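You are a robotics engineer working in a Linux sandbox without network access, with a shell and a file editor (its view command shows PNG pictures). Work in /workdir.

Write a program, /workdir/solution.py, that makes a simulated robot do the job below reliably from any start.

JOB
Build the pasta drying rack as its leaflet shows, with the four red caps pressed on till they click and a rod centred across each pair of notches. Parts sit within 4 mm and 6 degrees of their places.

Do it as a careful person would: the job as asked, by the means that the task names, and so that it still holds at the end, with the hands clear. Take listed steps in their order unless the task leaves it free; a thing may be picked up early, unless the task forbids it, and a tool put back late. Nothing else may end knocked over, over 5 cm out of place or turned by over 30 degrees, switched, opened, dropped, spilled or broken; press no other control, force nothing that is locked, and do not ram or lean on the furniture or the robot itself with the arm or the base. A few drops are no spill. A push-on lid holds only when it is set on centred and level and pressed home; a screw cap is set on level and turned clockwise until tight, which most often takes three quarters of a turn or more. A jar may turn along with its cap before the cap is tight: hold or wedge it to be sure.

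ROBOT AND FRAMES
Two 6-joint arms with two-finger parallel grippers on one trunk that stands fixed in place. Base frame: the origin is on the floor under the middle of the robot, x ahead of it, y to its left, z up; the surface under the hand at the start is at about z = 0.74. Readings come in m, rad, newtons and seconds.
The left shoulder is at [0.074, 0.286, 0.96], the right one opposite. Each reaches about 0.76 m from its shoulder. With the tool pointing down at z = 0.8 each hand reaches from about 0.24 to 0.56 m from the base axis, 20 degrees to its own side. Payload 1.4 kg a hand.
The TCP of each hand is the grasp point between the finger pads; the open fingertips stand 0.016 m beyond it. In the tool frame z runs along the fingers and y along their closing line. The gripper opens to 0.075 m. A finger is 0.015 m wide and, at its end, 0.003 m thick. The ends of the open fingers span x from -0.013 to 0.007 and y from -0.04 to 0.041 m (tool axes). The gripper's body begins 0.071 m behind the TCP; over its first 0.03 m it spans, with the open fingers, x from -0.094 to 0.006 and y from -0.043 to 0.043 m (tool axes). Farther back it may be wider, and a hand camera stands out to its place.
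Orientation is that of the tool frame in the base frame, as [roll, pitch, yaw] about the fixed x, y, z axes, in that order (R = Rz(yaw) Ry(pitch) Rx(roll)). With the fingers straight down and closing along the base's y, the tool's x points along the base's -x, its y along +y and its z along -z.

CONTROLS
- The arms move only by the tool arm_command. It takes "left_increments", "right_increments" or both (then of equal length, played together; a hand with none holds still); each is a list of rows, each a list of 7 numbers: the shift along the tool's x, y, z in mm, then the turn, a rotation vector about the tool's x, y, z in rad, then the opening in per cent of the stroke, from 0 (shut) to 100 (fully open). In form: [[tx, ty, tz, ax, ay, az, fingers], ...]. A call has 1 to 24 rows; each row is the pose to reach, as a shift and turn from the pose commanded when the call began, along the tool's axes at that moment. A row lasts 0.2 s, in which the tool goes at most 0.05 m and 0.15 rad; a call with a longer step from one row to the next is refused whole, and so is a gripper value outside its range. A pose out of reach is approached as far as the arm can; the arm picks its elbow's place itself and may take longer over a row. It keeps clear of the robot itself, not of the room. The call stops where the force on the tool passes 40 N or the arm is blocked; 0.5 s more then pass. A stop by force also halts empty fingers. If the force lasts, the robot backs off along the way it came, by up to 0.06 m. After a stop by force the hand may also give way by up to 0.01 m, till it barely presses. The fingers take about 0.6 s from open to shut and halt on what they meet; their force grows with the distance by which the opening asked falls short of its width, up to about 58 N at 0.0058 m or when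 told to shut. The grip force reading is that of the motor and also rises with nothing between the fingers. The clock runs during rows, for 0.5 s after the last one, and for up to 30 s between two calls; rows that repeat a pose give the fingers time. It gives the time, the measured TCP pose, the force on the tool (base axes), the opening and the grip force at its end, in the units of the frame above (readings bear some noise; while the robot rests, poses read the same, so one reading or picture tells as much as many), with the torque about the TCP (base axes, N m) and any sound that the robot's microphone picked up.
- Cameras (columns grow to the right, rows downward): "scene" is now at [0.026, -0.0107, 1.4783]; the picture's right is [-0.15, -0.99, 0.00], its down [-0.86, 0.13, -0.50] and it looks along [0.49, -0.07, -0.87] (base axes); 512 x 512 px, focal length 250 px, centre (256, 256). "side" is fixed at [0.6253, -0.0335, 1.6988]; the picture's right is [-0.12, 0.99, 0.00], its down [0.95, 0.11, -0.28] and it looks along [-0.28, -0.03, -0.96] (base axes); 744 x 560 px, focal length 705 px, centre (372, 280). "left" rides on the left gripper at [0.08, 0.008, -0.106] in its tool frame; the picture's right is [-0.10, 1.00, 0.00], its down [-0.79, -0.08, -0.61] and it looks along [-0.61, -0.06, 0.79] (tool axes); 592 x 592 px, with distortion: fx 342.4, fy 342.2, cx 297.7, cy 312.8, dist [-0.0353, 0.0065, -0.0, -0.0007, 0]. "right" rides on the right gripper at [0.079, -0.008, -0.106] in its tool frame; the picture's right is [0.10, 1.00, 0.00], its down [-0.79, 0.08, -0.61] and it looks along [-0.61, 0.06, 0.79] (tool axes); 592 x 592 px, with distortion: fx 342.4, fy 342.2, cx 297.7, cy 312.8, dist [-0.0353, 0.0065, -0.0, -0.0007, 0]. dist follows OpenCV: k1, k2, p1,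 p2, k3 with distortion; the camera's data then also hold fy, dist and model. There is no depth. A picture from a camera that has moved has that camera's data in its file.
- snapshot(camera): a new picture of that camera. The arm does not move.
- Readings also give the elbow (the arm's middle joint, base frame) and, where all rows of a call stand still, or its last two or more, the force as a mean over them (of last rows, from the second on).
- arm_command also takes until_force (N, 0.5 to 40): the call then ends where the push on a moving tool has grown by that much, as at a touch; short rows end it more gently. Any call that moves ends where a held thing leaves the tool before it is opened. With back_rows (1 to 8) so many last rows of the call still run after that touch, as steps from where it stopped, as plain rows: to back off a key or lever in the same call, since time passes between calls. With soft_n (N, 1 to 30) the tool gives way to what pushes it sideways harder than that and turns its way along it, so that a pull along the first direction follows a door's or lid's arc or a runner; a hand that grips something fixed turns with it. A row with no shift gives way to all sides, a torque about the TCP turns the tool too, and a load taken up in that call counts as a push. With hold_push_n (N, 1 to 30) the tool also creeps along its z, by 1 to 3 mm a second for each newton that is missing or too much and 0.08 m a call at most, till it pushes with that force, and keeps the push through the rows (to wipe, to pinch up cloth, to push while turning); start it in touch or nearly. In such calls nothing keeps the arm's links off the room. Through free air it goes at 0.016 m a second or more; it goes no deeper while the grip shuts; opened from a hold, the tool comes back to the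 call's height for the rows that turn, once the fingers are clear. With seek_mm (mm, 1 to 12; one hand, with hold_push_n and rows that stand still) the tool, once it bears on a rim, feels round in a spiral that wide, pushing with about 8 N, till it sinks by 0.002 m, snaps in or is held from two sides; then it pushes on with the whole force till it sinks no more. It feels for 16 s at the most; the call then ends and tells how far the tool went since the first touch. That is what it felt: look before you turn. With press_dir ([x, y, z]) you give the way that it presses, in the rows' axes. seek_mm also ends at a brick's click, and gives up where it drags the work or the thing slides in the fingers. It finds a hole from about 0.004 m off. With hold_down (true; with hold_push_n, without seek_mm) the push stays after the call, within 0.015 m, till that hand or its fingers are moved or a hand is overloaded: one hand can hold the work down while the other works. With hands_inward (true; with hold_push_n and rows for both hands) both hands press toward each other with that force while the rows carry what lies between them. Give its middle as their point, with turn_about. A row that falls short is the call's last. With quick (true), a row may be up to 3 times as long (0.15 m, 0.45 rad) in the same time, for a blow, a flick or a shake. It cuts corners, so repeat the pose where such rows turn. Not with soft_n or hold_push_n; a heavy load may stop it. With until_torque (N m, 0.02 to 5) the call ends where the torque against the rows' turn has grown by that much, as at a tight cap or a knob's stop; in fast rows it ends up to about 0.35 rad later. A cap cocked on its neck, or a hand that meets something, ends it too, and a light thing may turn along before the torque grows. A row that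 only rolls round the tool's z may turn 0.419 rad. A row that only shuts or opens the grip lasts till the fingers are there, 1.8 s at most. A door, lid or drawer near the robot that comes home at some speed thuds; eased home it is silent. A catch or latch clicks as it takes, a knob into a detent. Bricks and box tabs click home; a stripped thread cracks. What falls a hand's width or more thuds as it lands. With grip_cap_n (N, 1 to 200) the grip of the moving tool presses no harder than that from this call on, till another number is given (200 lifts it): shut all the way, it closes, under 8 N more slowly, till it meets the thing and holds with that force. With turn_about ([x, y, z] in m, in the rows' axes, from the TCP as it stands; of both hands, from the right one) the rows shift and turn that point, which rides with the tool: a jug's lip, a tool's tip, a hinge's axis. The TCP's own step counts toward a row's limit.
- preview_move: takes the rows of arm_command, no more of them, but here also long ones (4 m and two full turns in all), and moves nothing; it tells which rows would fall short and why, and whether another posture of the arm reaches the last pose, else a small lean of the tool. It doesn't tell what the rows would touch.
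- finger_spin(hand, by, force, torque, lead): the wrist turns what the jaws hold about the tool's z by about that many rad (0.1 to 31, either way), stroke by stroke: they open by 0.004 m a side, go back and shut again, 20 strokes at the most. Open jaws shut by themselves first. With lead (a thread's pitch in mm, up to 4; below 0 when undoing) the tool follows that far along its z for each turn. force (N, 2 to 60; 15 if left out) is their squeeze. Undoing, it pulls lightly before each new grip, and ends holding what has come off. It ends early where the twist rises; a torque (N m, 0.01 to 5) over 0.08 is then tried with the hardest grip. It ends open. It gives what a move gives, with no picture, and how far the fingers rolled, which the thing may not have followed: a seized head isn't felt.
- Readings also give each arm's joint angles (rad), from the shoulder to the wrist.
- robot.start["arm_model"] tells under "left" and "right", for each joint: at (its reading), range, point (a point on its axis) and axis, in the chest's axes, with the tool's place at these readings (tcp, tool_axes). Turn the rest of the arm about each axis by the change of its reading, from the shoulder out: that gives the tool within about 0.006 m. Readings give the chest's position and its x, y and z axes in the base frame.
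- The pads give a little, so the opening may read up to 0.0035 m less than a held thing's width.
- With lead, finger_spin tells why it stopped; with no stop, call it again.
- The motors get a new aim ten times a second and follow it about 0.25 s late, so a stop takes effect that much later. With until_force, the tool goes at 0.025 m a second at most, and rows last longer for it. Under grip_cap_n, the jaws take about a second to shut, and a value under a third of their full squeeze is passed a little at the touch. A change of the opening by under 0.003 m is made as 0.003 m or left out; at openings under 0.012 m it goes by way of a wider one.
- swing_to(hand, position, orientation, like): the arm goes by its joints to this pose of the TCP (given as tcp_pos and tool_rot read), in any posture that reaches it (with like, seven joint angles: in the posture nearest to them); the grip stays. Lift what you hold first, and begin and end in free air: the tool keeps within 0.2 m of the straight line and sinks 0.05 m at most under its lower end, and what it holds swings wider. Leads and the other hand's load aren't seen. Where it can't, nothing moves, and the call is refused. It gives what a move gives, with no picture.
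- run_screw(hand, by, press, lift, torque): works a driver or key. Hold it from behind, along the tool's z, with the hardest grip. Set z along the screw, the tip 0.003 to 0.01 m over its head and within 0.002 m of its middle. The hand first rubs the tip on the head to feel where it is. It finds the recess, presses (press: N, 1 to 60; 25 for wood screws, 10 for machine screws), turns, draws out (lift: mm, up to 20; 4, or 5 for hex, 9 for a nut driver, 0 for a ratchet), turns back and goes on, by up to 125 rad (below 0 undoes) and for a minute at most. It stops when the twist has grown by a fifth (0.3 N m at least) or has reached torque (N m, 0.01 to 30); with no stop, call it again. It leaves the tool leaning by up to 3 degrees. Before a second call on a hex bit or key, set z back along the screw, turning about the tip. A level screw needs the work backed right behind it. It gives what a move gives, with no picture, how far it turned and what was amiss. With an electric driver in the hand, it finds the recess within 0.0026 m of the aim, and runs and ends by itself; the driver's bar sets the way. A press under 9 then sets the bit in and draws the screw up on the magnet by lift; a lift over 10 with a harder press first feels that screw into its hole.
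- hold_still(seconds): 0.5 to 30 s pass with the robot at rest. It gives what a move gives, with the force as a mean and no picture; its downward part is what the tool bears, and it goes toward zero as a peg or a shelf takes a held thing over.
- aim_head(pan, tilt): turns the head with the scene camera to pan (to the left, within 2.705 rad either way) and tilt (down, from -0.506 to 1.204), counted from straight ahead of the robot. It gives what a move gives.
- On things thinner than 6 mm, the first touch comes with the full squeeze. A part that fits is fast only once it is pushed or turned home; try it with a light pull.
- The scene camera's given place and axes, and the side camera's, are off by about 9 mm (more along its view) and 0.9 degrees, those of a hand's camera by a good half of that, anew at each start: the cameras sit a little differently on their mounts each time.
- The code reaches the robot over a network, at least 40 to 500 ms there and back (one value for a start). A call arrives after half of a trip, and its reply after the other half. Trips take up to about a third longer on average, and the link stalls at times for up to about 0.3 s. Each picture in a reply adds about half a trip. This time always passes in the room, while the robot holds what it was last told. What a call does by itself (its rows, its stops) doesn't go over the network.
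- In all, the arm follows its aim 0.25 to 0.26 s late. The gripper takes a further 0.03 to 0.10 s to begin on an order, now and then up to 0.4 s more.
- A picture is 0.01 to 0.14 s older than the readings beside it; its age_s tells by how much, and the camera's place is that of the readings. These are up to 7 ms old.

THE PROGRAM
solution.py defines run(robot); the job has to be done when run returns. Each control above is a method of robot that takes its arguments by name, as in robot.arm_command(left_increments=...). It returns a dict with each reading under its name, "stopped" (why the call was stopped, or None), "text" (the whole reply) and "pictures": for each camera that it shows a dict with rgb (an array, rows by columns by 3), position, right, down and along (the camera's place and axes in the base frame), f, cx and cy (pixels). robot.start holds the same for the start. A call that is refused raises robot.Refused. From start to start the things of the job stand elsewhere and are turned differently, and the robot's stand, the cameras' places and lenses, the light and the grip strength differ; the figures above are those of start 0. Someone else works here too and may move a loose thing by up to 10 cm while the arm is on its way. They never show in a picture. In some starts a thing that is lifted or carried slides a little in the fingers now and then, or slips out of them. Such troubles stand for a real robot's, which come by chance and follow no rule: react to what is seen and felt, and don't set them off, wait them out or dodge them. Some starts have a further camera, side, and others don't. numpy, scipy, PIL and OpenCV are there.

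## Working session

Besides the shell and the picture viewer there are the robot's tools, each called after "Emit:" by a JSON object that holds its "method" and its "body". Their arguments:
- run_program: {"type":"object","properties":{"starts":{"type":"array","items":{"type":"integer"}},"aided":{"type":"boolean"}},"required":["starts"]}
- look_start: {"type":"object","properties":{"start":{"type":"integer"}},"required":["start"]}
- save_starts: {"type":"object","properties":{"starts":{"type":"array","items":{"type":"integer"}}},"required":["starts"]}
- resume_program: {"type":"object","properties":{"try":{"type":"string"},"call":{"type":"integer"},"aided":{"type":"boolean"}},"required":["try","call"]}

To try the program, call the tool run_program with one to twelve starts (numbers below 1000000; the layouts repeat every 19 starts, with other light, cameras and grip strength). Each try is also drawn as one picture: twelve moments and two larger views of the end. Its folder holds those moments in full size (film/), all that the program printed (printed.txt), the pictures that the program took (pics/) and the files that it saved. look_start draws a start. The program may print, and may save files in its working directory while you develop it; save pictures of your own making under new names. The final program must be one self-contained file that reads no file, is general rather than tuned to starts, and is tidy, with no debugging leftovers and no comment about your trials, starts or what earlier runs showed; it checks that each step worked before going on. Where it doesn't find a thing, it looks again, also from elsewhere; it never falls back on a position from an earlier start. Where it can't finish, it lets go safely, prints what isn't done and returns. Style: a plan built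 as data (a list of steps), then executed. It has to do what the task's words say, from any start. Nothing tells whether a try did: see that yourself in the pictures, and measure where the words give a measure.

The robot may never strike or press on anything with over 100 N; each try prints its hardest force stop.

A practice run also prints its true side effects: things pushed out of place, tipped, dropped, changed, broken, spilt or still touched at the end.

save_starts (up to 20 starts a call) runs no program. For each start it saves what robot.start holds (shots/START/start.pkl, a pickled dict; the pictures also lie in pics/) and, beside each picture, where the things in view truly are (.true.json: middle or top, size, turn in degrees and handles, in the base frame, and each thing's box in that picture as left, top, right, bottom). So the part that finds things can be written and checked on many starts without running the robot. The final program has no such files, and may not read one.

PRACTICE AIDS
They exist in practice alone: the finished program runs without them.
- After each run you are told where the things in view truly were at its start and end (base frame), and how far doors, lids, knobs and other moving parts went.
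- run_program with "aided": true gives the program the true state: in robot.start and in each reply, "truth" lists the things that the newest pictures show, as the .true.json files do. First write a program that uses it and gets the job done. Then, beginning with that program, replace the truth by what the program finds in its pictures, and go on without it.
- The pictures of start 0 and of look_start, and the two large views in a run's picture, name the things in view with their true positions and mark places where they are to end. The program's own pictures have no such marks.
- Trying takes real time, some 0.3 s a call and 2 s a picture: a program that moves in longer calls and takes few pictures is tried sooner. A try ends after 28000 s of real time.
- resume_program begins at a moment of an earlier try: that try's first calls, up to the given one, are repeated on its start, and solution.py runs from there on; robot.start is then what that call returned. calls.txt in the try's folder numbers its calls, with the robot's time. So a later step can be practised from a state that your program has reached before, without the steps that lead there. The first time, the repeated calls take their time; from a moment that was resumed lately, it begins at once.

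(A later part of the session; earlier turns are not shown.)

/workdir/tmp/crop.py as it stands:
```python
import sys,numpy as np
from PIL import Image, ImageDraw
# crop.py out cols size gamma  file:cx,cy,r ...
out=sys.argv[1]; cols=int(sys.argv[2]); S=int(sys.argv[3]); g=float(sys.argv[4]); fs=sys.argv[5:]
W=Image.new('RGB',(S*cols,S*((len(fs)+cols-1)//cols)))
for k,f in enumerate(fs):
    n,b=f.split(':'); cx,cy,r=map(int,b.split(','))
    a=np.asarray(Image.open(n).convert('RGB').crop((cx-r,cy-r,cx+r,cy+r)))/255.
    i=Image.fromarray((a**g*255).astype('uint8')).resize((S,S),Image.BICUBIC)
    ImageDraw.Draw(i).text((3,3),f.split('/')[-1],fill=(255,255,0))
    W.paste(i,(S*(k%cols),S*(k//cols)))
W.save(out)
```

Emit:
{"method": "run_program", "body": {"starts": [92,84,79,80,81,82,83,85,86,87,91,94], "aided": true}}

```text
start 92: the program ran to its end; ended at 1154 s after 767 calls; force stops 0; side effects: none; picture: runs/034_start92/film.png
truly, at the start (base frame, m): rack base middle [0.473, -0.136, 0.754], turned -89.0 degrees; rack post middle [0.386, -0.354, 0.848], turned -91.0 degrees; rack post middle [0.438, -0.355, 0.848], turned -91.0 degrees; rack post middle [0.49, -0.356, 0.848], turned -91.0 degrees; rack post middle [0.542, -0.357, 0.848], turned -91.0 degrees; notched rail middle [0.36, -0.115, 0.751], turned -95.0 degrees; notched rail middle [0.273, -0.131, 0.751], turned -101.0 degrees; drying rod middle [0.369, 0.186, 0.758], turned -79.0 degrees; drying rod middle [0.374, 0.16, 0.758], turned -79.0 degrees; drying rod middle [0.38, 0.133, 0.758], turned -79.0 degrees; drying rod middle [0.385, 0.107, 0.758], turned -79.0 degrees; drying rod middle [0.39, 0.08, 0.758], turned -79.0 degrees; drying rod middle [0.395, 0.054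, 0.758], turned -79.0 degrees; post cap middle [0.302, -0.39, 0.75], turned 176.0 degrees; post cap middle [0.61, -0.207, 0.75], turned 100.0 degrees; post cap middle [0.366, -0.271, 0.75], turned 163.0 degrees
truly, at the end (base frame, m): rack base middle [0.473, -0.136, 0.754], turned -89.0 degrees; rack post middle [0.524, -0.026, 0.849], turned -49.0 degrees; rack post middle [0.527, -0.246, 0.849], turned -70.0 degrees; rack post middle [0.42, -0.027, 0.849], turned -39.0 degrees; rack post middle [0.423, -0.247, 0.849], turned -69.0 degrees; notched rail middle [0.526, -0.136, 0.929], turned -89.0 degrees; notched rail middle [0.421, -0.137, 0.929], turned -90.0 degrees; drying rod middle [0.472, -0.054, 0.935], turned -89.0 degrees; drying rod middle [0.472, -0.087, 0.935], turned -89.0 degrees; drying rod middle [0.473, -0.12, 0.935], turned -89.0 degrees; drying rod middle [0.473, -0.152, 0.935], turned -89.0 degrees; drying rod middle [0.474, -0.186, 0.935], turned -89.0 degrees; drying rod middle [0.474, -0.219, 0.935], turned -89.0 degrees; post cap middle [0.524, -0.026, 0.951], turned 157.0 degrees; post cap middle [0.527, -0.246, 0.951], turned -29.0 degrees; post cap middle [0.423, -0.247, 0.951], turned 15.0 degrees

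start 84: the program ran to its end; ended at 1020 s after 685 calls; force stops 0; side effects: none; picture: runs/034_start84/film.png
truly, at the start (base frame, m): rack base middle [0.507, -0.14, 0.754], turned -87.0 degrees; rack post middle [0.432, -0.315, 0.848], turned -90.0 degrees; rack post middle [0.484, -0.315, 0.848], turned -90.0 degrees; rack post middle [0.536, -0.315, 0.848], turned -90.0 degrees; rack post middle [0.588, -0.315, 0.848], turned -90.0 degrees; notched rail middle [0.405, -0.13, 0.751], turned -90.0 degrees; notched rail middle [0.332, -0.081, 0.751], turned -101.0 degrees; drying rod middle [0.489, 0.176, 0.758], turned -79.0 degrees; drying rod middle [0.495, 0.15, 0.758], turned -79.0 degrees; drying rod middle [0.5, 0.123, 0.758], turned -79.0 degrees; drying rod middle [0.505, 0.097, 0.758], turned -79.0 degrees; drying rod middle [0.51, 0.07, 0.758], turned -79.0 degrees; drying rod middle [0.516, 0.044, 0.758], turned -79.0 degrees; post cap middle [0.332, -0.33, 0.75], turned 142.0 degrees; post cap middle [0.379, -0.302, 0.75], turned 4.0 degrees; post cap middle [0.589, -0.382, 0.75], turned 50.0 degrees
truly, at the end (base frame, m): rack base middle [0.507, -0.14, 0.754], turned -87.0 degrees; rack post middle [0.553, -0.027, 0.849], turned -56.0 degrees; rack post middle [0.564, -0.247, 0.849], turned -96.0 degrees; rack post middle [0.449, -0.033, 0.849], turned -56.0 degrees; rack post middle [0.461, -0.253, 0.849], turned -86.0 degrees; notched rail middle [0.559, -0.137, 0.929], turned -87.0 degrees; notched rail middle [0.455, -0.143, 0.929], turned -87.0 degrees; drying rod middle [0.502, -0.058, 0.935], turned -87.0 degrees; drying rod middle [0.503, -0.09, 0.935], turned -87.0 degrees; drying rod middle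 [0.507, -0.157, 0.935], turned -87.0 degrees; drying rod middle [0.509, -0.19, 0.935], turned -87.0 degrees; drying rod middle [0.512, -0.223, 0.935], turned -87.0 degrees; drying rod middle [0.505, -0.123, 0.935], turned -87.0 degrees; post cap middle [0.449, -0.033, 0.951], turned -143.0 degrees; post cap middle [0.564, -0.247, 0.951], turned -3.0 degrees; post cap middle [0.553, -0.027, 0.951], turned 74.0 degrees

start 79: the program ran to its end; ended at 1309 s after 766 calls; force stops 0; side effects: none; picture: runs/034_start79/film.png
truly, at the start (base frame, m): rack base middle [0.474, -0.029, 0.754], turned -101.0 degrees; rack post middle [0.402, -0.215, 0.848], turned -92.0 degrees; rack post middle [0.453, -0.217, 0.848], turned -92.0 degrees; rack post middle [0.505, -0.219, 0.848], turned -92.0 degrees; rack post middle [0.557, -0.221, 0.848], turned -92.0 degrees; notched rail middle [0.337, -0.03, 0.751], turned -91.0 degrees; notched rail middle [0.272, -0.068, 0.751], turned -86.0 degrees; drying rod middle [0.485, 0.284, 0.758], turned -89.0 degrees; drying rod middle [0.485, 0.257, 0.758], turned -89.0 degrees; drying rod middle [0.485, 0.23, 0.758], turned -89.0 degrees; drying rod middle [0.485, 0.203, 0.758], turned -89.0 degrees; drying rod middle [0.486, 0.176, 0.758], turned -89.0 degrees; drying rod middle [0.486, 0.149, 0.758], turned -89.0 degrees; post cap middle [0.323, -0.218, 0.75], turned -2.0 degrees; post cap middle [0.405, -0.304, 0.75], turned 142.0 degrees; post cap middle [0.603, -0.131, 0.75], turned 162.0 degrees
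truly, at the end (base frame, m): rack base middle [0.474, -0.029, 0.754], turned -101.0 degrees; rack post middle [0.546, 0.069, 0.849], turned -64.0 degrees; rack post middle [0.505, -0.147, 0.849], turned -95.0 degrees; rack post middle [0.444, 0.088, 0.849], turned -53.0 degrees; rack post middle [0.403, -0.128, 0.849], turned -74.0 degrees; notched rail middle [0.424, -0.02, 0.929], turned -101.0 degrees; notched rail middle [0.526, -0.039, 0.929], turned -101.0 degrees; drying rod middle [0.47, -0.046, 0.935], turned -101.0 degrees; drying rod middle [0.465, -0.079, 0.935], turned -101.0 degrees; drying rod middle [0.46, -0.112, 0.935], turned -101.0 degrees; drying rod middle [0.478, -0.013, 0.935], turned -101.0 degrees; drying rod middle [0.483, 0.019, 0.935], turned -101.0 degrees; drying rod middle [0.49, 0.051, 0.935], turned -101.0 degrees; post cap middle [0.546, 0.069, 0.951], turned 46.0 degrees; post cap middle [0.505, -0.147, 0.951], turned 180.0 degrees; post cap middle [0.403, -0.128, 0.951], turned 171.0 degrees
fit the near left cap: the cap is not where it was

start 80: the program ran to its end; ended at 970 s after 629 calls; force stops 0; side effects: none; picture: runs/034_start80/film.png
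truly, at the start (base frame, m): rack base middle [0.458, -0.073, 0.754], turned -91.0 degrees; rack post middle [0.388, -0.288, 0.848], turned -87.0 degrees; rack post middle [0.44, -0.286, 0.848], turned -87.0 degrees; rack post middle [0.492, -0.283, 0.848], turned -87.0 degrees; rack post middle [0.544, -0.28, 0.848], turned -87.0 degrees; notched rail middle [0.348, -0.081, 0.751], turned -89.0 degrees; notched rail middle [0.245, -0.03, 0.751], turned -94.0 degrees; drying rod middle [0.48, 0.227, 0.758], turned -83.0 degrees; drying rod middle [0.483, 0.2, 0.758], turned -83.0 degrees; drying rod middle [0.487, 0.173, 0.758], turned -83.0 degrees; drying rod middle [0.49, 0.146, 0.758], turned -83.0 degrees; drying rod middle [0.493, 0.119, 0.758], turned -83.0 degrees; drying rod middle [0.496, 0.093, 0.758], turned -83.0 degrees; post cap middle [0.314, -0.272, 0.75], turned -163.0 degrees; post cap middle [0.237, -0.231, 0.75], turned -109.0 degrees; post cap middle [0.601, -0.312, 0.75], turned 142.0 degrees
truly, at the end (base frame, m): rack base middle [0.459, -0.073, 0.754], turned -91.0 degrees; rack post middle [0.512, 0.037, 0.849], turned -48.0 degrees; rack post middle [0.509, -0.183, 0.849], turned -78.0 degrees; rack post middle [0.408, 0.038, 0.849], turned -48.0 degrees; rack post middle [0.405, -0.182, 0.849], turned -68.0 degrees; notched rail middle [0.51, -0.073, 0.929], turned -91.0 degrees; notched rail middle [0.407, -0.072, 0.929], turned -91.0 degrees; drying rod middle [0.458, -0.09, 0.935], turned -91.0 degrees; drying rod middle [0.458, -0.056, 0.935], turned -91.0 degrees; drying rod middle [0.458, -0.023, 0.935], turned -91.0 degrees; drying rod middle [0.457, -0.123, 0.935], turned -91.0 degrees; drying rod middle [0.457, -0.156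, 0.935], turned -91.0 degrees; drying rod middle [0.46, 0.009, 0.935], turned -91.0 degrees; post cap middle [0.509, -0.183, 0.951], turned 169.0 degrees; post cap middle [0.512, 0.037, 0.951], turned -49.0 degrees; post cap middle [0.408, 0.038, 0.951], turned -169.0 degrees

start 81: the program ran to its end; ended at 1156 s after 723 calls; force stops 0; side effects: none; picture: runs/034_start81/film.png
truly, at the start (base frame, m): rack base middle [0.472, -0.034, 0.754], turned -95.0 degrees; rack post middle [0.374, -0.21, 0.848], turned -94.0 degrees; rack post middle [0.426, -0.214, 0.848], turned -94.0 degrees; rack post middle [0.478, -0.218, 0.848], turned -94.0 degrees; rack post middle [0.53, -0.222, 0.848], turned -94.0 degrees; notched rail middle [0.343, -0.018, 0.751], turned -92.0 degrees; notched rail middle [0.279, 0.026, 0.751], turned -96.0 degrees; drying rod middle [0.458, 0.283, 0.758], turned -90.0 degrees; drying rod middle [0.458, 0.256, 0.758], turned -90.0 degrees; drying rod middle [0.458, 0.229, 0.758], turned -90.0 degrees; drying rod middle [0.458, 0.202, 0.758], turned -90.0 degrees; drying rod middle [0.458, 0.175, 0.758], turned -90.0 degrees; drying rod middle [0.458, 0.148, 0.758], turned -90.0 degrees; post cap middle [0.242, -0.251, 0.75], turned -93.0 degrees; post cap middle [0.458, -0.276, 0.75], turned 176.0 degrees; post cap middle [0.536, -0.298, 0.75], turned -6.0 degrees
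truly, at the end (base frame, m): rack base middle [0.472, -0.034, 0.754], turned -95.0 degrees; rack post middle [0.533, 0.071, 0.849], turned -58.0 degrees; rack post middle [0.514, -0.148, 0.849], turned -77.0 degrees; rack post middle [0.43, 0.08, 0.849], turned -58.0 degrees; rack post middle [0.41, -0.139, 0.849], turned -77.0 degrees; notched rail middle [0.524, -0.039, 0.929], turned -95.0 degrees; notched rail middle [0.42, -0.03, 0.929], turned -95.0 degrees; drying rod middle [0.465, -0.116, 0.935], turned -95.0 degrees; drying rod middle [0.47, -0.051, 0.935], turned -95.0 degrees; drying rod middle [0.468, -0.084, 0.935], turned -95.0 degrees; drying rod middle [0.473, -0.018, 0.935], turned -95.0 degrees; drying rod middle [0.476, 0.015, 0.935], turned -95.0 degrees; drying rod middle [0.479, 0.048, 0.935], turned -95.0 degrees; post cap middle [0.43, 0.08, 0.951], turned -36.0 degrees; post cap middle [0.514, -0.148, 0.951], turned 175.0 degrees; post cap middle [0.41, -0.139, 0.951], turned 35.0 degrees
fit the rod 5: the left arm was stopped: stopped in row 4 (left hand): the held thing left the tool; the commanded pose is now the measured one

start 82: the program ran to its end; ended at 1769 s after 1416 calls; force stops 0; side effects: none; picture: runs/034_start82/film.png
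truly, at the start (base frame, m): rack base middle [0.469, -0.091, 0.754], turned -91.0 degrees; rack post middle [0.393, -0.269, 0.848], turned -90.0 degrees; rack post middle [0.445, -0.269, 0.848], turned -90.0 degrees; rack post middle [0.497, -0.269, 0.848], turned -90.0 degrees; rack post middle [0.549, -0.27, 0.848], turned -90.0 degrees; notched rail middle [0.358, -0.086, 0.751], turned -95.0 degrees; notched rail middle [0.284, -0.082, 0.751], turned -93.0 degrees; drying rod middle [0.43, 0.225, 0.758], turned -102.0 degrees; drying rod middle [0.424, 0.199, 0.758], turned -102.0 degrees; drying rod middle [0.418, 0.172, 0.758], turned -102.0 degrees; drying rod middle [0.413, 0.146, 0.758], turned -102.0 degrees; drying rod middle [0.407, 0.12, 0.758], turned -102.0 degrees; drying rod middle [0.401, 0.093, 0.758], turned -102.0 degrees; post cap middle [0.4, -0.335, 0.75], turned -117.0 degrees; post cap middle [0.597, -0.351, 0.75], turned 26.0 degrees; post cap middle [0.608, -0.309, 0.75], turned 174.0 degrees
truly, at the end (base frame, m): rack base middle [0.469, -0.091, 0.754], turned -91.0 degrees; rack post middle [0.522, 0.018, 0.849], turned -63.0 degrees; rack post middle [0.519, -0.202, 0.849], turned -80.0 degrees; rack post middle [0.419, 0.02, 0.849], turned -62.0 degrees; rack post middle [0.415, -0.2, 0.849], turned -80.0 degrees; notched rail middle [0.353, -0.137, 0.751], turned -95.0 degrees; notched rail middle [0.284, -0.082, 0.751], turned -93.0 degrees; drying rod middle [0.43, 0.225, 0.758], turned -102.0 degrees; drying rod middle [0.424, 0.199, 0.758], turned -102.0 degrees; drying rod middle [0.418, 0.172, 0.758], turned -102.0 degrees; drying rod middle [0.413, 0.146, 0.758], turned -102.0 degrees; drying rod middle [0.407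, 0.12, 0.758], turned -102.0 degrees; drying rod middle [0.401, 0.093, 0.758], turned -102.0 degrees; post cap middle [0.4, -0.335, 0.75], turned -117.0 degrees; post cap middle [0.597, -0.351, 0.75], turned 26.0 degrees; post cap middle [0.608, -0.309, 0.75], turned 174.0 degrees
fit the far rail: the rail does not go in
fit the far rail: the rail does not go in
fit the far rail: the rail does not go in
fit the far rail: the rail does not go in
fit the far rail: the rail does not go in
fit the far rail: the rail does not go in
Not done: fit the far rail; fit the near rail; fit the far left cap; fit the far right cap; fit the near left cap; fit the near right cap; fit the rod 1; fit the rod 2; fit the rod 3; fit the rod 4; fit the rod 5; fit the rod 6; check the rack; take the hands away

start 83: the program ran to its end; ended at 1276 s after 650 calls; force stops 0; side effects: none; picture: runs/034_start83/film.png
truly, at the start (base frame, m): rack base middle [0.406, -0.087, 0.754], turned -89.0 degrees; rack post middle [0.275, -0.28, 0.848], turned -84.0 degrees; rack post middle [0.327, -0.274, 0.848], turned -84.0 degrees; rack post middle [0.379, -0.269, 0.848], turned -84.0 degrees; rack post middle [0.431, -0.263, 0.848], turned -84.0 degrees; notched rail middle [0.293, -0.054, 0.751], turned -88.0 degrees; notched rail middle [0.23, 0.005, 0.751], turned -92.0 degrees; drying rod middle [0.414, 0.219, 0.758], turned -85.0 degrees; drying rod middle [0.416, 0.192, 0.758], turned -85.0 degrees; drying rod middle [0.419, 0.165, 0.758], turned -85.0 degrees; drying rod middle [0.421, 0.139, 0.758], turned -85.0 degrees; drying rod middle [0.424, 0.112, 0.758], turned -85.0 degrees; drying rod middle [0.427, 0.085, 0.758], turned -85.0 degrees;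 post cap middle [0.534, -0.227, 0.75], turned 89.0 degrees; post cap middle [0.633, -0.308, 0.75], turned -131.0 degrees; post cap middle [0.489, -0.29, 0.75], turned -19.0 degrees
truly, at the end (base frame, m): rack base middle [0.406, -0.087, 0.754], turned -89.0 degrees; rack post middle [0.456, 0.024, 0.849], turned -63.0 degrees; rack post middle [0.461, -0.195, 0.849], turned -73.0 degrees; rack post middle [0.352, 0.022, 0.849], turned -42.0 degrees; rack post middle [0.357, -0.198, 0.849], turned -73.0 degrees; notched rail middle [0.459, -0.086, 0.929], turned -89.0 degrees; notched rail middle [0.355, -0.087, 0.929], turned -89.0 degrees; drying rod middle [0.407, -0.07, 0.935], turned -89.0 degrees; drying rod middle [0.405, -0.036, 0.935], turned -89.0 degrees; drying rod middle [0.405, -0.103, 0.935], turned -89.0 degrees; drying rod middle [0.408, -0.135, 0.935], turned -89.0 degrees; drying rod middle [0.408, -0.169, 0.935], turned -89.0 degrees; drying rod middle [0.407, -0.004, 0.935], turned -89.0 degrees; post cap middle [0.352, 0.022, 0.951], turned 70.0 degrees; post cap middle [0.357, -0.198, 0.951], turned -110.0 degrees; post cap middle [0.461, -0.195, 0.951], turned 0.0 degrees

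start 85: the program ran to its end; ended at 1220 s after 755 calls; force stops 0; side effects: none; picture: runs/034_start85/film.png
truly, at the start (base frame, m): rack base middle [0.455, -0.028, 0.754], turned -91.0 degrees; rack post middle [0.4, -0.2, 0.848], turned -91.0 degrees; rack post middle [0.452, -0.201, 0.848], turned -91.0 degrees; rack post middle [0.504, -0.202, 0.848], turned -91.0 degrees; rack post middle [0.556, -0.203, 0.848], turned -91.0 degrees; notched rail middle [0.346, -0.032, 0.751], turned -95.0 degrees; notched rail middle [0.277, -0.026, 0.751], turned -87.0 degrees; drying rod middle [0.526, 0.276, 0.758], turned -102.0 degrees; drying rod middle [0.521, 0.25, 0.758], turned -102.0 degrees; drying rod middle [0.515, 0.224, 0.758], turned -102.0 degrees; drying rod middle [0.51, 0.197, 0.758], turned -102.0 degrees; drying rod middle [0.504, 0.171, 0.758], turned -102.0 degrees; drying rod middle [0.498, 0.144, 0.758], turned -102.0 degrees; post cap middle [0.381, -0.26, 0.75], turned 171.0 degrees; post cap middle [0.597, -0.269, 0.75], turned -101.0 degrees; post cap middle [0.458, -0.273, 0.75], turned 148.0 degrees
truly, at the end (base frame, m): rack base middle [0.455, -0.028, 0.754], turned -91.0 degrees; rack post middle [0.509, 0.081, 0.85], turned -71.0 degrees; rack post middle [0.505, -0.139, 0.849], turned -102.0 degrees; rack post middle [0.405, 0.083, 0.849], turned -53.0 degrees; rack post middle [0.401, -0.137, 0.849], turned -73.0 degrees; notched rail middle [0.507, -0.029, 0.929], turned -91.0 degrees; notched rail middle [0.403, -0.028, 0.929], turned -91.0 degrees; drying rod middle [0.455, 0.022, 0.935], turned -91.0 degrees; drying rod middle [0.454, -0.012, 0.935], turned -90.0 degrees; drying rod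 middle [0.454, -0.045, 0.935], turned -91.0 degrees; drying rod middle [0.451, -0.111, 0.935], turned -91.0 degrees; drying rod middle [0.455, -0.078, 0.935], turned -91.0 degrees; drying rod middle [0.456, 0.054, 0.935], turned -91.0 degrees; post cap middle [0.505, -0.139, 0.951], turned -178.0 degrees; post cap middle [0.401, -0.137, 0.951], turned -148.0 degrees; post cap middle [0.509, 0.081, 0.951], turned 178.0 degrees
fit the near left cap: the right arm was stopped: stopped in row 14 (right hand): the held thing left the tool; the commanded pose is now the measured one

start 86: the program ran to its end; ended at 1076 s after 669 calls; force stops 0; side effects: none; picture: runs/034_start86/film.png
truly, at the start (base frame, m): rack base middle [0.429, -0.016, 0.754], turned -89.0 degrees; rack post middle [0.377, -0.243, 0.848], turned -80.0 degrees; rack post middle [0.428, -0.234, 0.848], turned -80.0 degrees; rack post middle [0.479, -0.225, 0.848], turned -80.0 degrees; rack post middle [0.531, -0.217, 0.848], turned -80.0 degrees; notched rail middle [0.298, -0.023, 0.751], turned -87.0 degrees; notched rail middle [0.225, -0.023, 0.751], turned -82.0 degrees; drying rod middle [0.409, 0.282, 0.758], turned -94.0 degrees; drying rod middle [0.407, 0.255, 0.758], turned -94.0 degrees; drying rod middle [0.405, 0.228, 0.758], turned -94.0 degrees; drying rod middle [0.402, 0.201, 0.758], turned -94.0 degrees; drying rod middle [0.4, 0.174, 0.758], turned -94.0 degrees; drying rod middle [0.398, 0.147, 0.758], turned -94.0 degrees; post cap middle [0.323, -0.237, 0.75], turned -3.0 degrees; post cap middle [0.555, 0.048, 0.75], turned 77.0 degrees; post cap middle [0.3, -0.279, 0.75], turned 158.0 degrees
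truly, at the end (base frame, m): rack base middle [0.429, -0.016, 0.754], turned -89.0 degrees; rack post middle [0.48, 0.094, 0.849], turned -49.0 degrees; rack post middle [0.482, -0.126, 0.849], turned -68.0 degrees; rack post middle [0.376, 0.093, 0.849], turned -39.0 degrees; rack post middle [0.378, -0.127, 0.849], turned -59.0 degrees; notched rail middle [0.481, -0.016, 0.929], turned -90.0 degrees; notched rail middle [0.376, -0.017, 0.929], turned -90.0 degrees; drying rod middle [0.428, -0.098, 0.935], turned -89.0 degrees; drying rod middle [0.428, -0.065, 0.935], turned -89.0 degrees; drying rod middle [0.429, -0.032, 0.935], turned -89.0 degrees; drying rod middle [0.429, 0.0, 0.935], turned -89.0 degrees; drying rod middle [0.429, 0.033, 0.935], turned -89.0 degrees; drying rod middle [0.428, 0.067, 0.935], turned -89.0 degrees; post cap middle [0.377, -0.127, 0.951], turned -118.0 degrees; post cap middle [0.482, -0.126, 0.951], turned -2.0 degrees; post cap middle [0.376, 0.093, 0.951], turned 130.0 degrees

start 87: the program ran to its end; ended at 1306 s after 747 calls; force stops 0; side effects: none; picture: runs/034_start87/film.png
truly, at the start (base frame, m): rack base middle [0.474, -0.08, 0.754], turned -93.0 degrees; rack post middle [0.335, -0.286, 0.848], turned -105.0 degrees; rack post middle [0.385, -0.299, 0.848], turned -105.0 degrees; rack post middle [0.435, -0.312, 0.848], turned -105.0 degrees; rack post middle [0.486, -0.326, 0.848], turned -105.0 degrees; notched rail middle [0.347, -0.068, 0.751], turned -93.0 degrees; notched rail middle [0.269, 0.002, 0.751], turned -73.0 degrees; drying rod middle [0.48, 0.227, 0.758], turned -99.0 degrees; drying rod middle [0.476, 0.201, 0.758], turned -99.0 degrees; drying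 rod middle [0.472, 0.174, 0.758], turned -99.0 degrees; drying rod middle [0.468, 0.147, 0.758], turned -99.0 degrees; drying rod middle [0.464, 0.121, 0.758], turned -99.0 degrees; drying rod middle [0.459, 0.094, 0.758], turned -99.0 degrees; post cap middle [0.579, -0.274, 0.75], turned -132.0 degrees; post cap middle [0.617, -0.344, 0.75], turned -108.0 degrees; post cap middle [0.241, -0.278, 0.75], turned -96.0 degrees
truly, at the end (base frame, m): rack base middle [0.474, -0.08, 0.754], turned -93.0 degrees; rack post middle [0.531, 0.028, 0.849], turned -68.0 degrees; rack post middle [0.521, -0.192, 0.849], turned -88.0 degrees; rack post middle [0.427, 0.032, 0.849], turned -49.0 degrees; rack post middle [0.417, -0.187, 0.849], turned -87.0 degrees; notched rail middle [0.527, -0.082, 0.929], turned -93.0 degrees; notched rail middle [0.422, -0.077, 0.929], turned -93.0 degrees; drying rod middle [0.477, -0.031, 0.935], turned -93.0 degrees; drying rod middle [0.473, -0.096, 0.935], turned -93.0 degrees; drying rod middle [0.475, -0.064, 0.935], turned -93.0 degrees; drying rod middle [0.472, -0.129, 0.935], turned -93.0 degrees; drying rod middle [0.47, -0.162, 0.935], turned -93.0 degrees; drying rod middle [0.477, 0.003, 0.935], turned -93.0 degrees; post cap middle [0.521, -0.192, 0.951], turned -125.0 degrees; post cap middle [0.427, 0.032, 0.951], turned -51.0 degrees; post cap middle [0.417, -0.187, 0.951], turned -148.0 degrees
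fit the rod 6: the left arm was stopped: stopped in row 5 (left hand): the held thing left the tool; the commanded pose is now the measured one

start 91: the program ran to its end; ended at 1182 s after 673 calls; force stops 0; side effects: none; picture: runs/034_start91/film.png
truly, at the start (base frame, m): rack base middle [0.475, -0.08, 0.754], turned -90.0 degrees; rack post middle [0.416, -0.258, 0.848], turned -91.0 degrees; rack post middle [0.468, -0.259, 0.848], turned -91.0 degrees; rack post middle [0.52, -0.261, 0.848], turned -91.0 degrees; rack post middle [0.572, -0.262, 0.848], turned -91.0 degrees; notched rail middle [0.381, -0.055, 0.751], turned -90.0 degrees; notched rail middle [0.327, -0.029, 0.751], turned -89.0 degrees; drying rod middle [0.456, 0.237, 0.758], turned -85.0 degrees; drying rod middle [0.459, 0.21, 0.758], turned -85.0 degrees; drying rod middle [0.461, 0.183, 0.758], turned -85.0 degrees; drying rod middle [0.463, 0.157, 0.758], turned -85.0 degrees; drying rod middle [0.466, 0.13, 0.758], turned -85.0 degrees; drying rod middle [0.468, 0.103, 0.758], turned -85.0 degrees; post cap middle [0.59, -0.106, 0.75], turned 160.0 degrees; post cap middle [0.553, -0.333, 0.75], turned 87.0 degrees; post cap middle [0.304, -0.31, 0.75], turned -21.0 degrees
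truly, at the end (base frame, m): rack base middle [0.475, -0.08, 0.754], turned -90.0 degrees; rack post middle [0.527, 0.03, 0.849], turned -69.0 degrees; rack post middle [0.527, -0.19, 0.849], turned -89.0 degrees; rack post middle [0.423, 0.03, 0.85], turned -56.0 degrees; rack post middle [0.423, -0.19, 0.849], turned -79.0 degrees; notched rail middle [0.527, -0.08, 0.929], turned -90.0 degrees; notched rail middle [0.423, -0.08, 0.929], turned -90.0 degrees; drying rod middle [0.475, -0.064, 0.935], turned -90.0 degrees; drying rod middle [0.475, -0.031, 0.935], turned -90.0 degrees; drying rod middle [0.475, 0.003, 0.935], turned -90.0 degrees; drying rod middle [0.474, -0.129, 0.935], turned -90.0 degrees; drying rod middle [0.474, -0.162, 0.935], turned -90.0 degrees; drying rod middle [0.475, -0.097, 0.935], turned -90.0 degrees; post cap middle [0.527, -0.19, 0.951], turned 151.0 degrees; post cap middle [0.527, 0.03, 0.951], turned 101.0 degrees; post cap middle [0.423, 0.03, 0.951], turned -30.0 degrees

start 94: the program ran to its end; ended at 1340 s after 822 calls; force stops 0; side effects: none; picture: runs/034_start94/film.png
truly, at the start (base frame, m): rack base middle [0.506, -0.077, 0.754], turned -90.0 degrees; rack post middle [0.367, -0.255, 0.848], turned -93.0 degrees; rack post middle [0.419, -0.257, 0.848], turned -93.0 degrees; rack post middle [0.471, -0.26, 0.848], turned -93.0 degrees; rack post middle [0.523, -0.262, 0.848], turned -93.0 degrees; notched rail middle [0.367, -0.081, 0.751], turned -87.0 degrees; notched rail middle [0.279, -0.084, 0.751], turned -86.0 degrees; drying rod middle [0.516, 0.228, 0.758], turned -100.0 degrees; drying rod middle [0.511, 0.201, 0.758], turned -100.0 degrees; drying rod middle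 [0.507, 0.174, 0.758], turned -100.0 degrees; drying rod middle [0.502, 0.148, 0.758], turned -100.0 degrees; drying rod middle [0.497, 0.121, 0.758], turned -100.0 degrees; drying rod middle [0.493, 0.095, 0.758], turned -100.0 degrees; post cap middle [0.237, -0.313, 0.75], turned 158.0 degrees; post cap middle [0.32, -0.341, 0.75], turned 125.0 degrees; post cap middle [0.602, -0.119, 0.75], turned 89.0 degrees
truly, at the end (base frame, m): rack base middle [0.506, -0.077, 0.754], turned -90.0 degrees; rack post middle [0.559, 0.032, 0.849], turned -65.0 degrees; rack post middle [0.557, -0.188, 0.849], turned -95.0 degrees; rack post middle [0.455, 0.033, 0.849], turned -64.0 degrees; rack post middle [0.453, -0.187, 0.849], turned -85.0 degrees; notched rail middle [0.558, -0.078, 0.929], turned -90.0 degrees; notched rail middle [0.454, -0.077, 0.929], turned -90.0 degrees; drying rod middle [0.507, -0.093, 0.935], turned -91.0 degrees; drying rod middle [0.508, -0.028, 0.935], turned -91.0 degrees; drying rod middle [0.506, -0.061, 0.935], turned -91.0 degrees; drying rod middle [0.506, -0.126, 0.935], turned -91.0 degrees; drying rod middle [0.505, -0.16, 0.935], turned -91.0 degrees; drying rod middle [0.506, 0.005, 0.935], turned -91.0 degrees; post cap middle [0.453, -0.187, 0.951], turned -103.0 degrees; post cap middle [0.455, 0.033, 0.951], turned -147.0 degrees; post cap middle [0.557, -0.188, 0.951], turned 110.0 degrees
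fit the rod 1: the rod does not sit right
```

```bash
cd /workdir; grep -n "=====" runs/034_start82/notes.txt | head -20; awk '/===== 7/{f=1} f' runs/034_start82/notes.txt | grep -v steer | tr -d ',' | sed 's/\.0\b//g; s/  */ /g' | cut -c1-140 | head -90
```

```text
1:[2] ===== 0 find the parts clock 2 cpu 0.6589
9:[42] ===== 1 bring the caps within reach clock 69 cpu 57.04
25:[71] ===== 2 bring the rails within reach clock 148.5 cpu 85.89
26:[71] ===== 3 fit the far left post clock 148.5 cpu 87.23
60:[108] ===== 4 fit the far right post clock 209.7 cpu 94.68
100:[147] ===== 5 fit the near left post clock 264.4 cpu 105.1
128:[178] ===== 6 fit the near right post clock 310 cpu 111.9
157:[210] ===== 7 fit the far rail clock 362.1 cpu 124.1
2014:[1416] ===== 21 end clock 1769 cpu 452.1
[210] ===== 7 fit the far rail clock 362.1 cpu 124.1
[210] choice right -1.05 [343 -89.1 740.2] tilt 28 spin 0.00
[216] miss [[-0.2 6.3 7.9]]
[218] miss [[0.5 -0.5 1.4]]
[221] at grasp [-0 1.5 0.6]
[222] shut 18.8 [-0.2 1.4 0.6]
[224] load False [-0 0 -0 0 0 0] opening 18.8
[230] rack ooo..
[230] load True [-0 0.1 0 4.7 4.8 -3.1] opening 18.8
[232] rack ooo..
[232] load True [0 0 -0 0 0.8 -0] opening 18.8
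[232] miss [[-1.6 1.1 7.2] [-1.6 1.1 6.9]]
[234] rack ooo..
[234] load True [0 0 -0 -0.1 0.1 -0.1] opening 18.8
[234] miss [[-1.1 0.2 4] [-0.7 0.2 3]]
[236] rack ooo..
[236] load True [-0 -0 0 -0.1 0.7 -0] opening 18.8
[236] miss [[0 0.4 -0.2] [-0.5 0.4 -1]]
[238] rack ooo..
[238] load True [-0 0 0 0.3 0.3 0.1] opening 18.8
[238] entered [[2.9 -0.6 33.8] [3.3 -0.6 33.8]]
[238] truth rail[0.1 32.3 -0.2]
[240] rack ooo..
[240] load True [0 0 -0 0 -0.2 -0.1] opening 18.8
[240] miss [[-1.6 0.7 11.5] [-2.8 0.7 11.7]]
[242] rack ooo..
[242] load True [0 -0 -0 -0 -0.2 -0.1] opening 18.8
[242] miss [[-1.5 0.3 2.6] [-1.6 0.3 1.1]]
[244] rack ooo..
[244] load True [0 -0 -0 -0.1 0.1 -0.1] opening 18.8
[244] miss [[-2.2 -0.1 -4.1] [-1.5 -0.1 -5.4]]
[246] rack ooo..
[246] load True [-0 0 -0 0 0 0] opening 18.8
[246] miss [[-1.3 0.3 11.2] [-0.7 0.3 11.1]]
[248] rack ooo..
[248] load True [0 0 -0 0 0.1 -0] opening 18.8
[248] miss [[-1.3 0 6.7] [-0.7 0 5]]
[250] rack ooo..
[250] load True [0 0 -0 0 0.1 0] opening 18.8
[250] miss [[-2.5 -0.7 -4.3] [-3.5 -0.7 -7]]
[252] rack ooo..
[252] load True [0 0 -0 -0 -0.1 0] opening 18.8
[252] miss [[-1.9 0.5 11.1] [-2.4 0.5 11.8]]
[254] rack ooo..
[254] load True [0 0 0 0 -0 0] opening 18.8
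[254] miss [[-2.3 0.6 8.2] [-2.3 0.6 8.8]]
[256] rack ooo..
[256] load True [0 0 -0 -0 -0 0] opening 18.8
[256] miss [[0.3 -0.9 3.1] [0.7 -0.9 3.9]]
[258] rack ooo..
[258] load True [0 0 0 0.1 -0.1 -0] opening 18.8
[258] entered [[1.5 -1.3 34] [3.6 -1.3 36.7]]
[258] truth rail[-0.2 32.2 0.4]
[260] rack ooo..
[260] load True [-0 0 0 0.1 -0.1 -0] opening 18.8
[260] miss [[1.9 -0.8 10.4] [0.3 -0.8 11.2]]
[262] rack ooo..
[262] load True [0 -0 -0 0 0 -0.1] opening 18.8
[262] miss [[-1.1 1.3 1.1] [-1.6 1.3 0.3]]
[264] rack ooo..
[264] load True [-0 -0 -0 -0 0.1 -0] opening 18.8
[264] miss [[-0.7 1.5 1.1] [-0.6 1.5 1]]
[266] rack ooo..
[266] load True [-0 0 -0 0 0.1 0] opening 18.8
[266] miss [[-0.8 1.1 0] [-1.3 1.1 -0.2]]
[268] rack ooo..
[268] load True [0 -0 -0 -0 -0.1 -0] opening 18.8
[268] miss [[-0.7 0.6 0.3] [-1 0.6 -0.3]]
[270] rack ooo..
[270] load True [0 -0 -0 -0 -0 -0] opening 18.8
[270] miss [[-0.7 0.5 0.4] [-0.8 0.5 -0.2]]
[272] rack ooo..
[272] load True [-0 0 -0 -0 0.1 -0] opening 18.8
[272] miss [[0.5 0.7 0] [0.1 0.7 0.9]]
[274] rack ooo..
[274] load True [-0 0 0 0.1 -0.1 -0] opening 18.8
[274] entered [[-0.9 -0.4 33.9] [2.3 -0.4 36.2]]
[274] truth rail[0.1 32.1 0.1]
[276] rack ooo..
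[276] load True [0 0 0 0.1 -0.1 -0] opening 18.8
[276] miss [[1.8 1.4 10.6] [-0.4 1.4 11.6]]
[278] rack ooo..
[278] load True [0 0 -0 0 -0.1 -0] opening 18.8
[278] miss [[-1.5 -0.4 2.5] [-1.5 -0.4 1.6]]
[280] rack ooo..
[280] load True [-0 0 0 0 -0.1 -0] opening 18.8
[280] miss [[0.4 0.6 0.2] [0.6 0.6 0.6]]
[282] rack ooo..
[282] load True [-0 0 0 0.1 0 -0] opening 18.8
[282] entered [[5.7 -0.5 33.8] [7.5 -0.5 34.7]]
```

View /workdir/runs/034_start82/film.png

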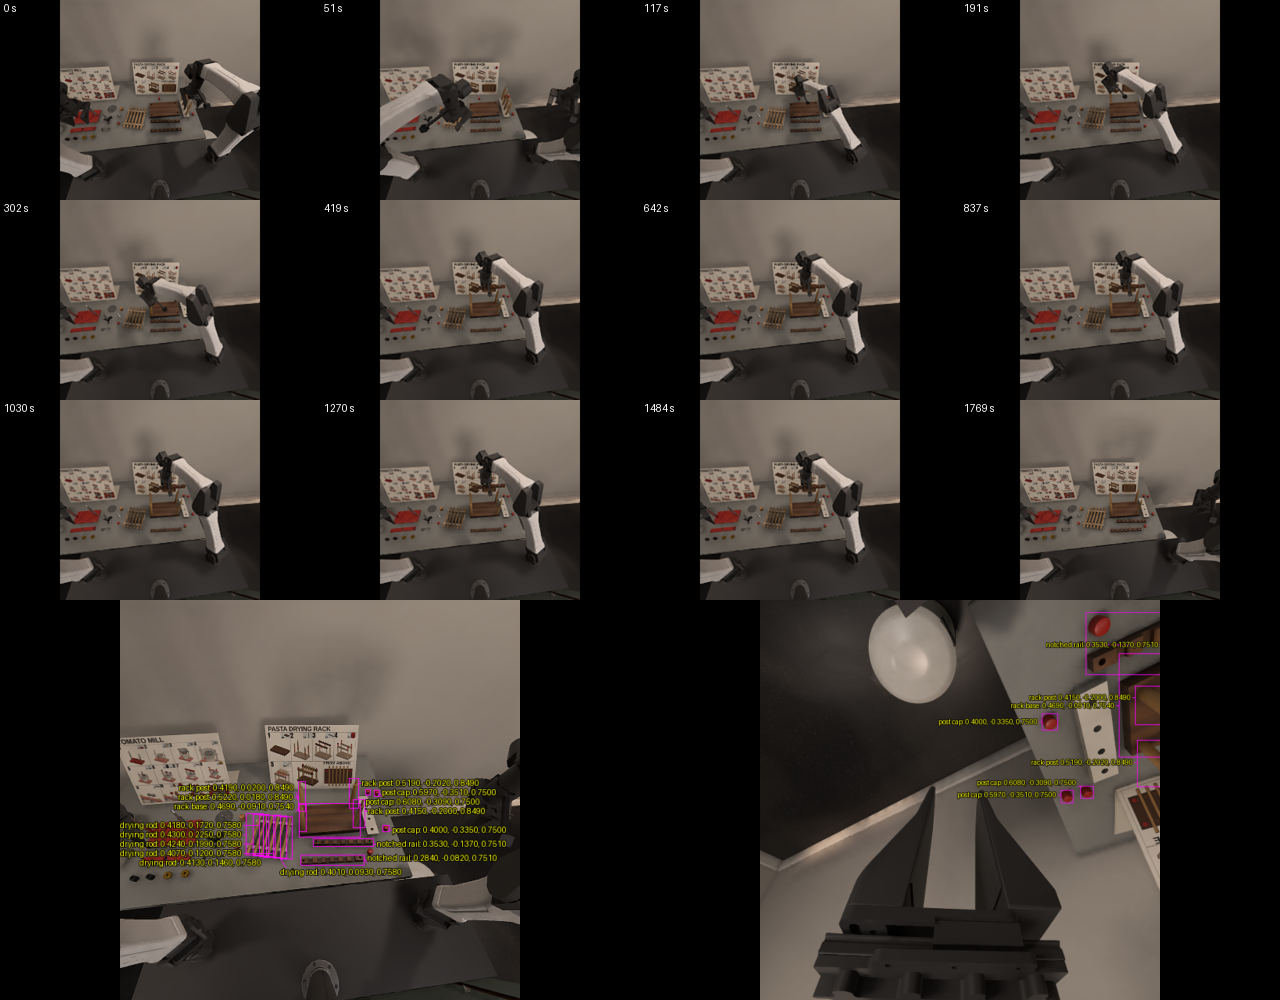

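```bash
cd /workdir; sed -n 1,25p runs/034_start82/notes.txt | grep -v steer | tr -d ',' | sed 's/\.0\b//g; s/  */ /g' | cut -c1-260; cat tmp/pic.py; sed -n 1,200p src/b_shapes.py | grep -n -i -A8 "^RAIL\b\|^NOTCH"; cat src/x_dev.py
```

```text
[2] ===== 0 find the parts clock 2 cpu 0.6589
[42] sightings ['r' 'r' 'r' 'r' 'r' 'l' 'l' 'l' 'l' 'l']
[42] errors [0.2 0.1 0.1 0.1 0.1 0.1 0.1 0.1 0.1 0.1]
[42] rail ([342.8 -88.3] 0.9) ([269.1 -84.2] 0.86)
[42] rod ([386 91] 0.79) ([414.8 223.6] 0.86) ([391.5 117.7] 0.83) ([397.4 144.2] 0.81) ([403.1 170.8] 0.84) ([408.8 197.3] 0.82)
[42] post ([378.5 -272.1] 0.7) ([535.1 -272.4] 0.72) ([430.7 -272.1] 0.71) ([482.9 -272.3] 0.69)
[42] cap ([386 -338.7] 0.99) ([584.2 -63.3] 1) ([594.5 -311.8] 1) ([584.2 -353.9] 1)
[42] truth rail[-0.9 0.8 0.2] rail[-0.9 1.4 0.2] rod[0.8 1.5 -0.1] rod[1.6 2 -0.2] rod[0.5 1.2 0.5] rod[0.6 1.6 0.4] rod[1.4 2.2 0.7] rod[1.4 1.7 0.4] post[-1.9 0.4 0.6] post[-1.1 -0.1 0.2] post[-1.6 -0.1 0.6] post[-1.3 -0.7 0.3] cap[-2 -0.1 0.6] cap[129.5 29.
[42] ===== 1 bring the caps within reach clock 69 cpu 57.04
[42] layover right -0.86 [584.2 -63.3 740.6] tilt 28 spin 0.35 [285.4 -242.4 740]
[50] miss [[-0.3 -0.5 9]]
[52] miss [[1.1 -0.2 2.5]]
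[55] at grasp [0.2 0 -0.1]
[56] shut 20.5 [0.3 0.8 -0.3]
[58] load True [-0.1 -0.2 -0.4 -3.4 -20.9 3.8] opening 20.5
[63] rack o
[63] load True [-0.2 0 0.6 0 1.8 -0.3] opening 20.4
[65] rack o
[65] load True [-0.2 0 0.3 0.7 3.7 -2.2] opening 20.4
[65] miss [[-2.3 -2.5 9.2] [-2.1 -2.5 9.2]]
[67] rack o
[67] load True [-0 0 0.1 0.7 0.3 -2.7] opening 20.4
[67] miss [[-1.8 -2.4 2.3] [-1.7 -2.4 2.3]]
[71] truth cap[-94.7 29.2 -97.4]
[71] ===== 2 bring the rails within reach clock 148.5 cpu 85.89
"""pic.py RUN cols size gamma  n:cx,cy,r ...  (n = my call count)"""
import sys,subprocess; sys.path.insert(0,'/workdir'); import replay
r=replay.Replay(sys.argv[1]); a=[]
for x in sys.argv[5:]:
    n,b=(x.split(':')+['296,296,296'])[:2]; k=int(n)-r.first; k=max(j for j in r.file if j<=k); a.append(r.file[k]+':'+b)
subprocess.run(['python3','/workdir/tmp/crop.py','/workdir/tmp/m.png',*sys.argv[2:5],*a])
66:NOTCHES = NOTCH_PITCH * (np.arange(6) - 2.5)
67-CAP_RADIUS, CAP_HEIGHT = 0.0109, 0.0205
68-ROD_RADIUS, ROD_LENGTH = 0.006, 0.19
69-CORNERS = [(x * HOLE_X, y * HOLE_Y) for x, y in ((1, 1), (1, -1), (-1, 1), (-1, -1))]
70-
71-
72-def tooth(low, high):
73-    """The stretch of a rail between two notches, or between a notch and the rail's end."""
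74-    tops = [y if abs(y) > HOLE_Y else y + inward * CHAMFER for y, inward in ((low, 1), (high, -1))]
--
89:RAIL = Shape(BROWN, rail_solids(), [(0.0, y, z, 0.0044) for y in (-HOLE_Y, HOLE_Y) for z in (0.0, RAIL_HEIGHT)])
90-CAP = Shape(RED, [lathe((CAP_RADIUS, 0), (CAP_RADIUS, 0.016), (0.0096, 0.0192), (0.006, 0.0202), (0.002, CAP_HEIGHT))],
91-            [(0.0, 0.0, 0.0, PIN_RADIUS)])
92-ROD = Shape(TAN, [tube(ROD_RADIUS, -ROD_LENGTH / 2, ROD_LENGTH / 2)])
93-
94-# A finger in the tool's axes, its inner face at y = 0: (z, x of its far edge, thickness) from the tip back.
95-FINGER_SECTIONS = [(0.016, -0.005, 0.003), (-0.0105, -0.026, 0.0075), (-0.03, -0.05, 0.0155), (-0.042, -0.094, 0.021),
96-                   (-0.068, -0.094, 0.026)]
97-FINGER_TIPS = np.array([[0.0065, -0.039, 0.016], [0.0065, 0.039, 0.016]])

import pickle, time, os, io, sys, traceback
np.set_printoptions(precision=4, suppress=True, linewidth=220)
RESUME = None
STOP_AT = 99
NOTES = []
DROP_IN = []
DROP = {}
VERBOSE = int(os.environ.get("V", 0))
class Recorder:
    current = None
    def __init__(self, robot):
        self.robot, self.start, self.Refused, self.log = robot, robot.start, robot.Refused, []
        self.count = 0; self.offline = type(robot).__name__ == 'Replay'
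        self.keep('start', {}, robot.start); Recorder.current = self; self.last = robot.start; self.truth = robot.start.get('truth')
    def keep(self, name, args, r):
        d = {k: v for k, v in r.items() if k != 'pictures'}
        d['pics'] = {c: {k: v for k, v in p.items() if k != 'rgb'} for c, p in r.get('pictures', {}).items()}
        self.log.append((name, args, d))
    def __getattr__(self, name):
        def call(**args):
            r = getattr(self.robot, name)(**args); self.keep(name, args, r); self.count += 1; self.last = r
            self.truth = r.get('truth', self.truth)
            return r
        return call
def note(*a):
    def f(x):
        if isinstance(x, (float, np.floating)): return '%.4g' % x
        return str(x)
    line = '[%d] ' % (Recorder.current.count if Recorder.current else 0) + ' '.join(map(f, a))
    NOTES.append(line)
    if Recorder.current.offline: print(line, flush=True)
def describe(c): return '%s %.2f %s tilt %d spin %.2f' % (c.arm.hand, c.score, mm(c.part.pose[:3, 3]), round(np.degrees(np.arctan2((c.part.kind.rest @ c.grip)[0, 2], -(c.part.kind.rest @ c.grip)[2, 2]))), c.spin) + (' end' if c.part.kind is RODS and c.grip[2, 3] < -0.05 else '')
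def mm(v): return (np.asarray(v) * 1000).round(1).tolist()
def named():
    g = globals(); out = {k: v for k, v in g.items() if isinstance(v, (Shape, Kind, Seat)) or (isinstance(v, type) and v.__module__ == Shape.__module__)}
    out.update({'SEAT%d' % k: s for k, s in enumerate(SEATS)}); out.update({'FINGER%d' % s: FINGERS[s] for s in FINGERS}); return out
def flush(robot):
    if robot.offline: return
    open('notes.txt', 'w').write('\n'.join(NOTES) + '\n'); pickle.dump(robot.log, open('log.pkl', 'wb'))
class Halt(BaseException): pass
def checkpoint(robot, world, number, step):
    names = named()
    if world is None:
        class U(pickle.Unpickler):
            def persistent_load(self, k): return robot if k == 'robot' else names[k]
        world, count = U(open(RESUME[0], 'rb')).load(); robot.count = count
        for a in world.arms.values(): a.__dict__.setdefault('clicked', False); a.__dict__.setdefault('snags', [])
        for p in world.parts: p.__dict__.setdefault('fallen', p.__dict__.get('dropped', False))
        for shape, _ in world.furniture: shape.corners = np.vstack([s.corners for s in shape.solids])
    DROP.update(step=number, carried=0.0)
    note('=====', number, step.text if step else 'end', 'clock', [l[2]['clock'] for l in robot.log if 'clock' in l[2]][-1], 'cpu', time.process_time())
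    if not robot.offline:
        ids = {id(v): k for k, v in names.items()}; ids[id(robot)] = 'robot'
        class P(pickle.Pickler):
            def persistent_id(self, o): return ids.get(id(o))
        with open('state%02d.pkl' % number, 'wb') as f: P(f).dump((world, robot.count))
    flush(robot)
    if number >= STOP_AT: raise Halt()
    return world

def truth_check(world, parts=None):
    T = Recorder.current.truth
    if not T: return
    T = T['things'] if isinstance(T, dict) else T
    tb = [x for x in T if x['name'] == 'rack base']
    M = shift(*tb[0]['centre'][:2]) @ turn(2, np.radians((tb[0]['yaw'] + 180) % 180 - 90)) @ BASES.rest @ inverse(world.base.pose) if tb else np.eye(4)
    out = []
    for p in parts or world.parts[1:]:
        c = carry(M @ p.pose, [0, 0, {'post': 0.081, 'rod': 0, 'rail': 0.011, 'cap': 0.0105, 'base': -0.014}[p.kind.name]])
        out.append(p.kind.name + str(mm(min([c - x['centre'] for x in T], key=np.linalg.norm))))
    note('truth', *out)
```

```bash
cd /workdir; export OMP_NUM_THREADS=1; V=1 timeout 300 python3 replay.py 034_start82 7 8 2>&1 | grep -v steer | tr -d ',' | sed 's/\.0\b//g; s/np.int64//g; s/np.float64//g; s/  */ /g' | cut -c1-150 | head -36; python3 tmp/pic.py 034_start82 3 440 0.7 214 216 218 221 224 230
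```

```text
[210] ===== 7 fit the far rail clock 0 cpu 0.5617
[210] choice right -1.05 [343 -89.1 740.2] tilt 28 spin 0.00
[214] track False 0.25 [('rail' (69) (0.25))]
[214] track True 0.61 [('rail' (206) (0.61))]
[216] track False 0.44 [('rail' (136) (0.44))]
[216] track True 0.65 [('rail' (192) (0.65))]
[216] miss [[-0.2 6.3 7.9]]
[218] track False 0.6 [('rail' (177) (0.6))]
[218] track True 0.61 [('rail' (178) (0.61))]
[218] miss [[0.5 -0.5 1.4]]
[221] track False 0.63 [('rail' (162) (0.63))]
[221] track True 0.63 [('rail' (165) (0.63))]
[221] at grasp [-0 1.5 0.6]
[222] shut 18.8 [-0.2 1.4 0.6]
[224] track False 0.43 [('rail' (83) (0.43))]
[224] track True 0.43 [('rail' (84) (0.43))]
[224] load False [-0 0 -0 0 0 0] opening 18.8
[230] track False 0.97 [('post' (103) (0.99)) ('post' (106) (0.94)) ('base' (42) (0.98))]
[230] rack ooo..
[230] track False 0.56 [('rail' (205) (0.56))]
[230] track True 0.57 [('rail' (206) (0.57))]
[230] load True [-0 0.1 0 4.7 4.8 -3.1] opening 18.8
[232] track False 0.97 [('post' (110) (0.97)) ('post' (117) (0.95)) ('base' (48) (1))]
[232] rack ooo..
[232] track False 0.55 [('rail' (199) (0.55))]
[232] track True 0.55 [('rail' (200) (0.55))]
[232] load True [0 0 -0 0 0.8 -0] opening 18.8
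[232] miss [[-1.6 1.1 7.2] [-1.6 1.1 6.9]]
[234] track False 0.95 [('post' (110) (0.95)) ('post' (98) (0.94)) ('base' (46) (0.98))]
[234] rack ooo..
[234] track False 0.56 [('rail' (202) (0.56))]
[234] track True 0.56 [('rail' (203) (0.56))]
[234] load True [0 0 -0 -0.1 0.1 -0.1] opening 18.8
[234] miss [[-1.1 0.2 4] [-0.7 0.2 3]]
[236] track False 0.95 [('post' (106) (0.94)) ('post' (90) (0.94)) ('base' (48) (0.98))]
[236] rack ooo..
```

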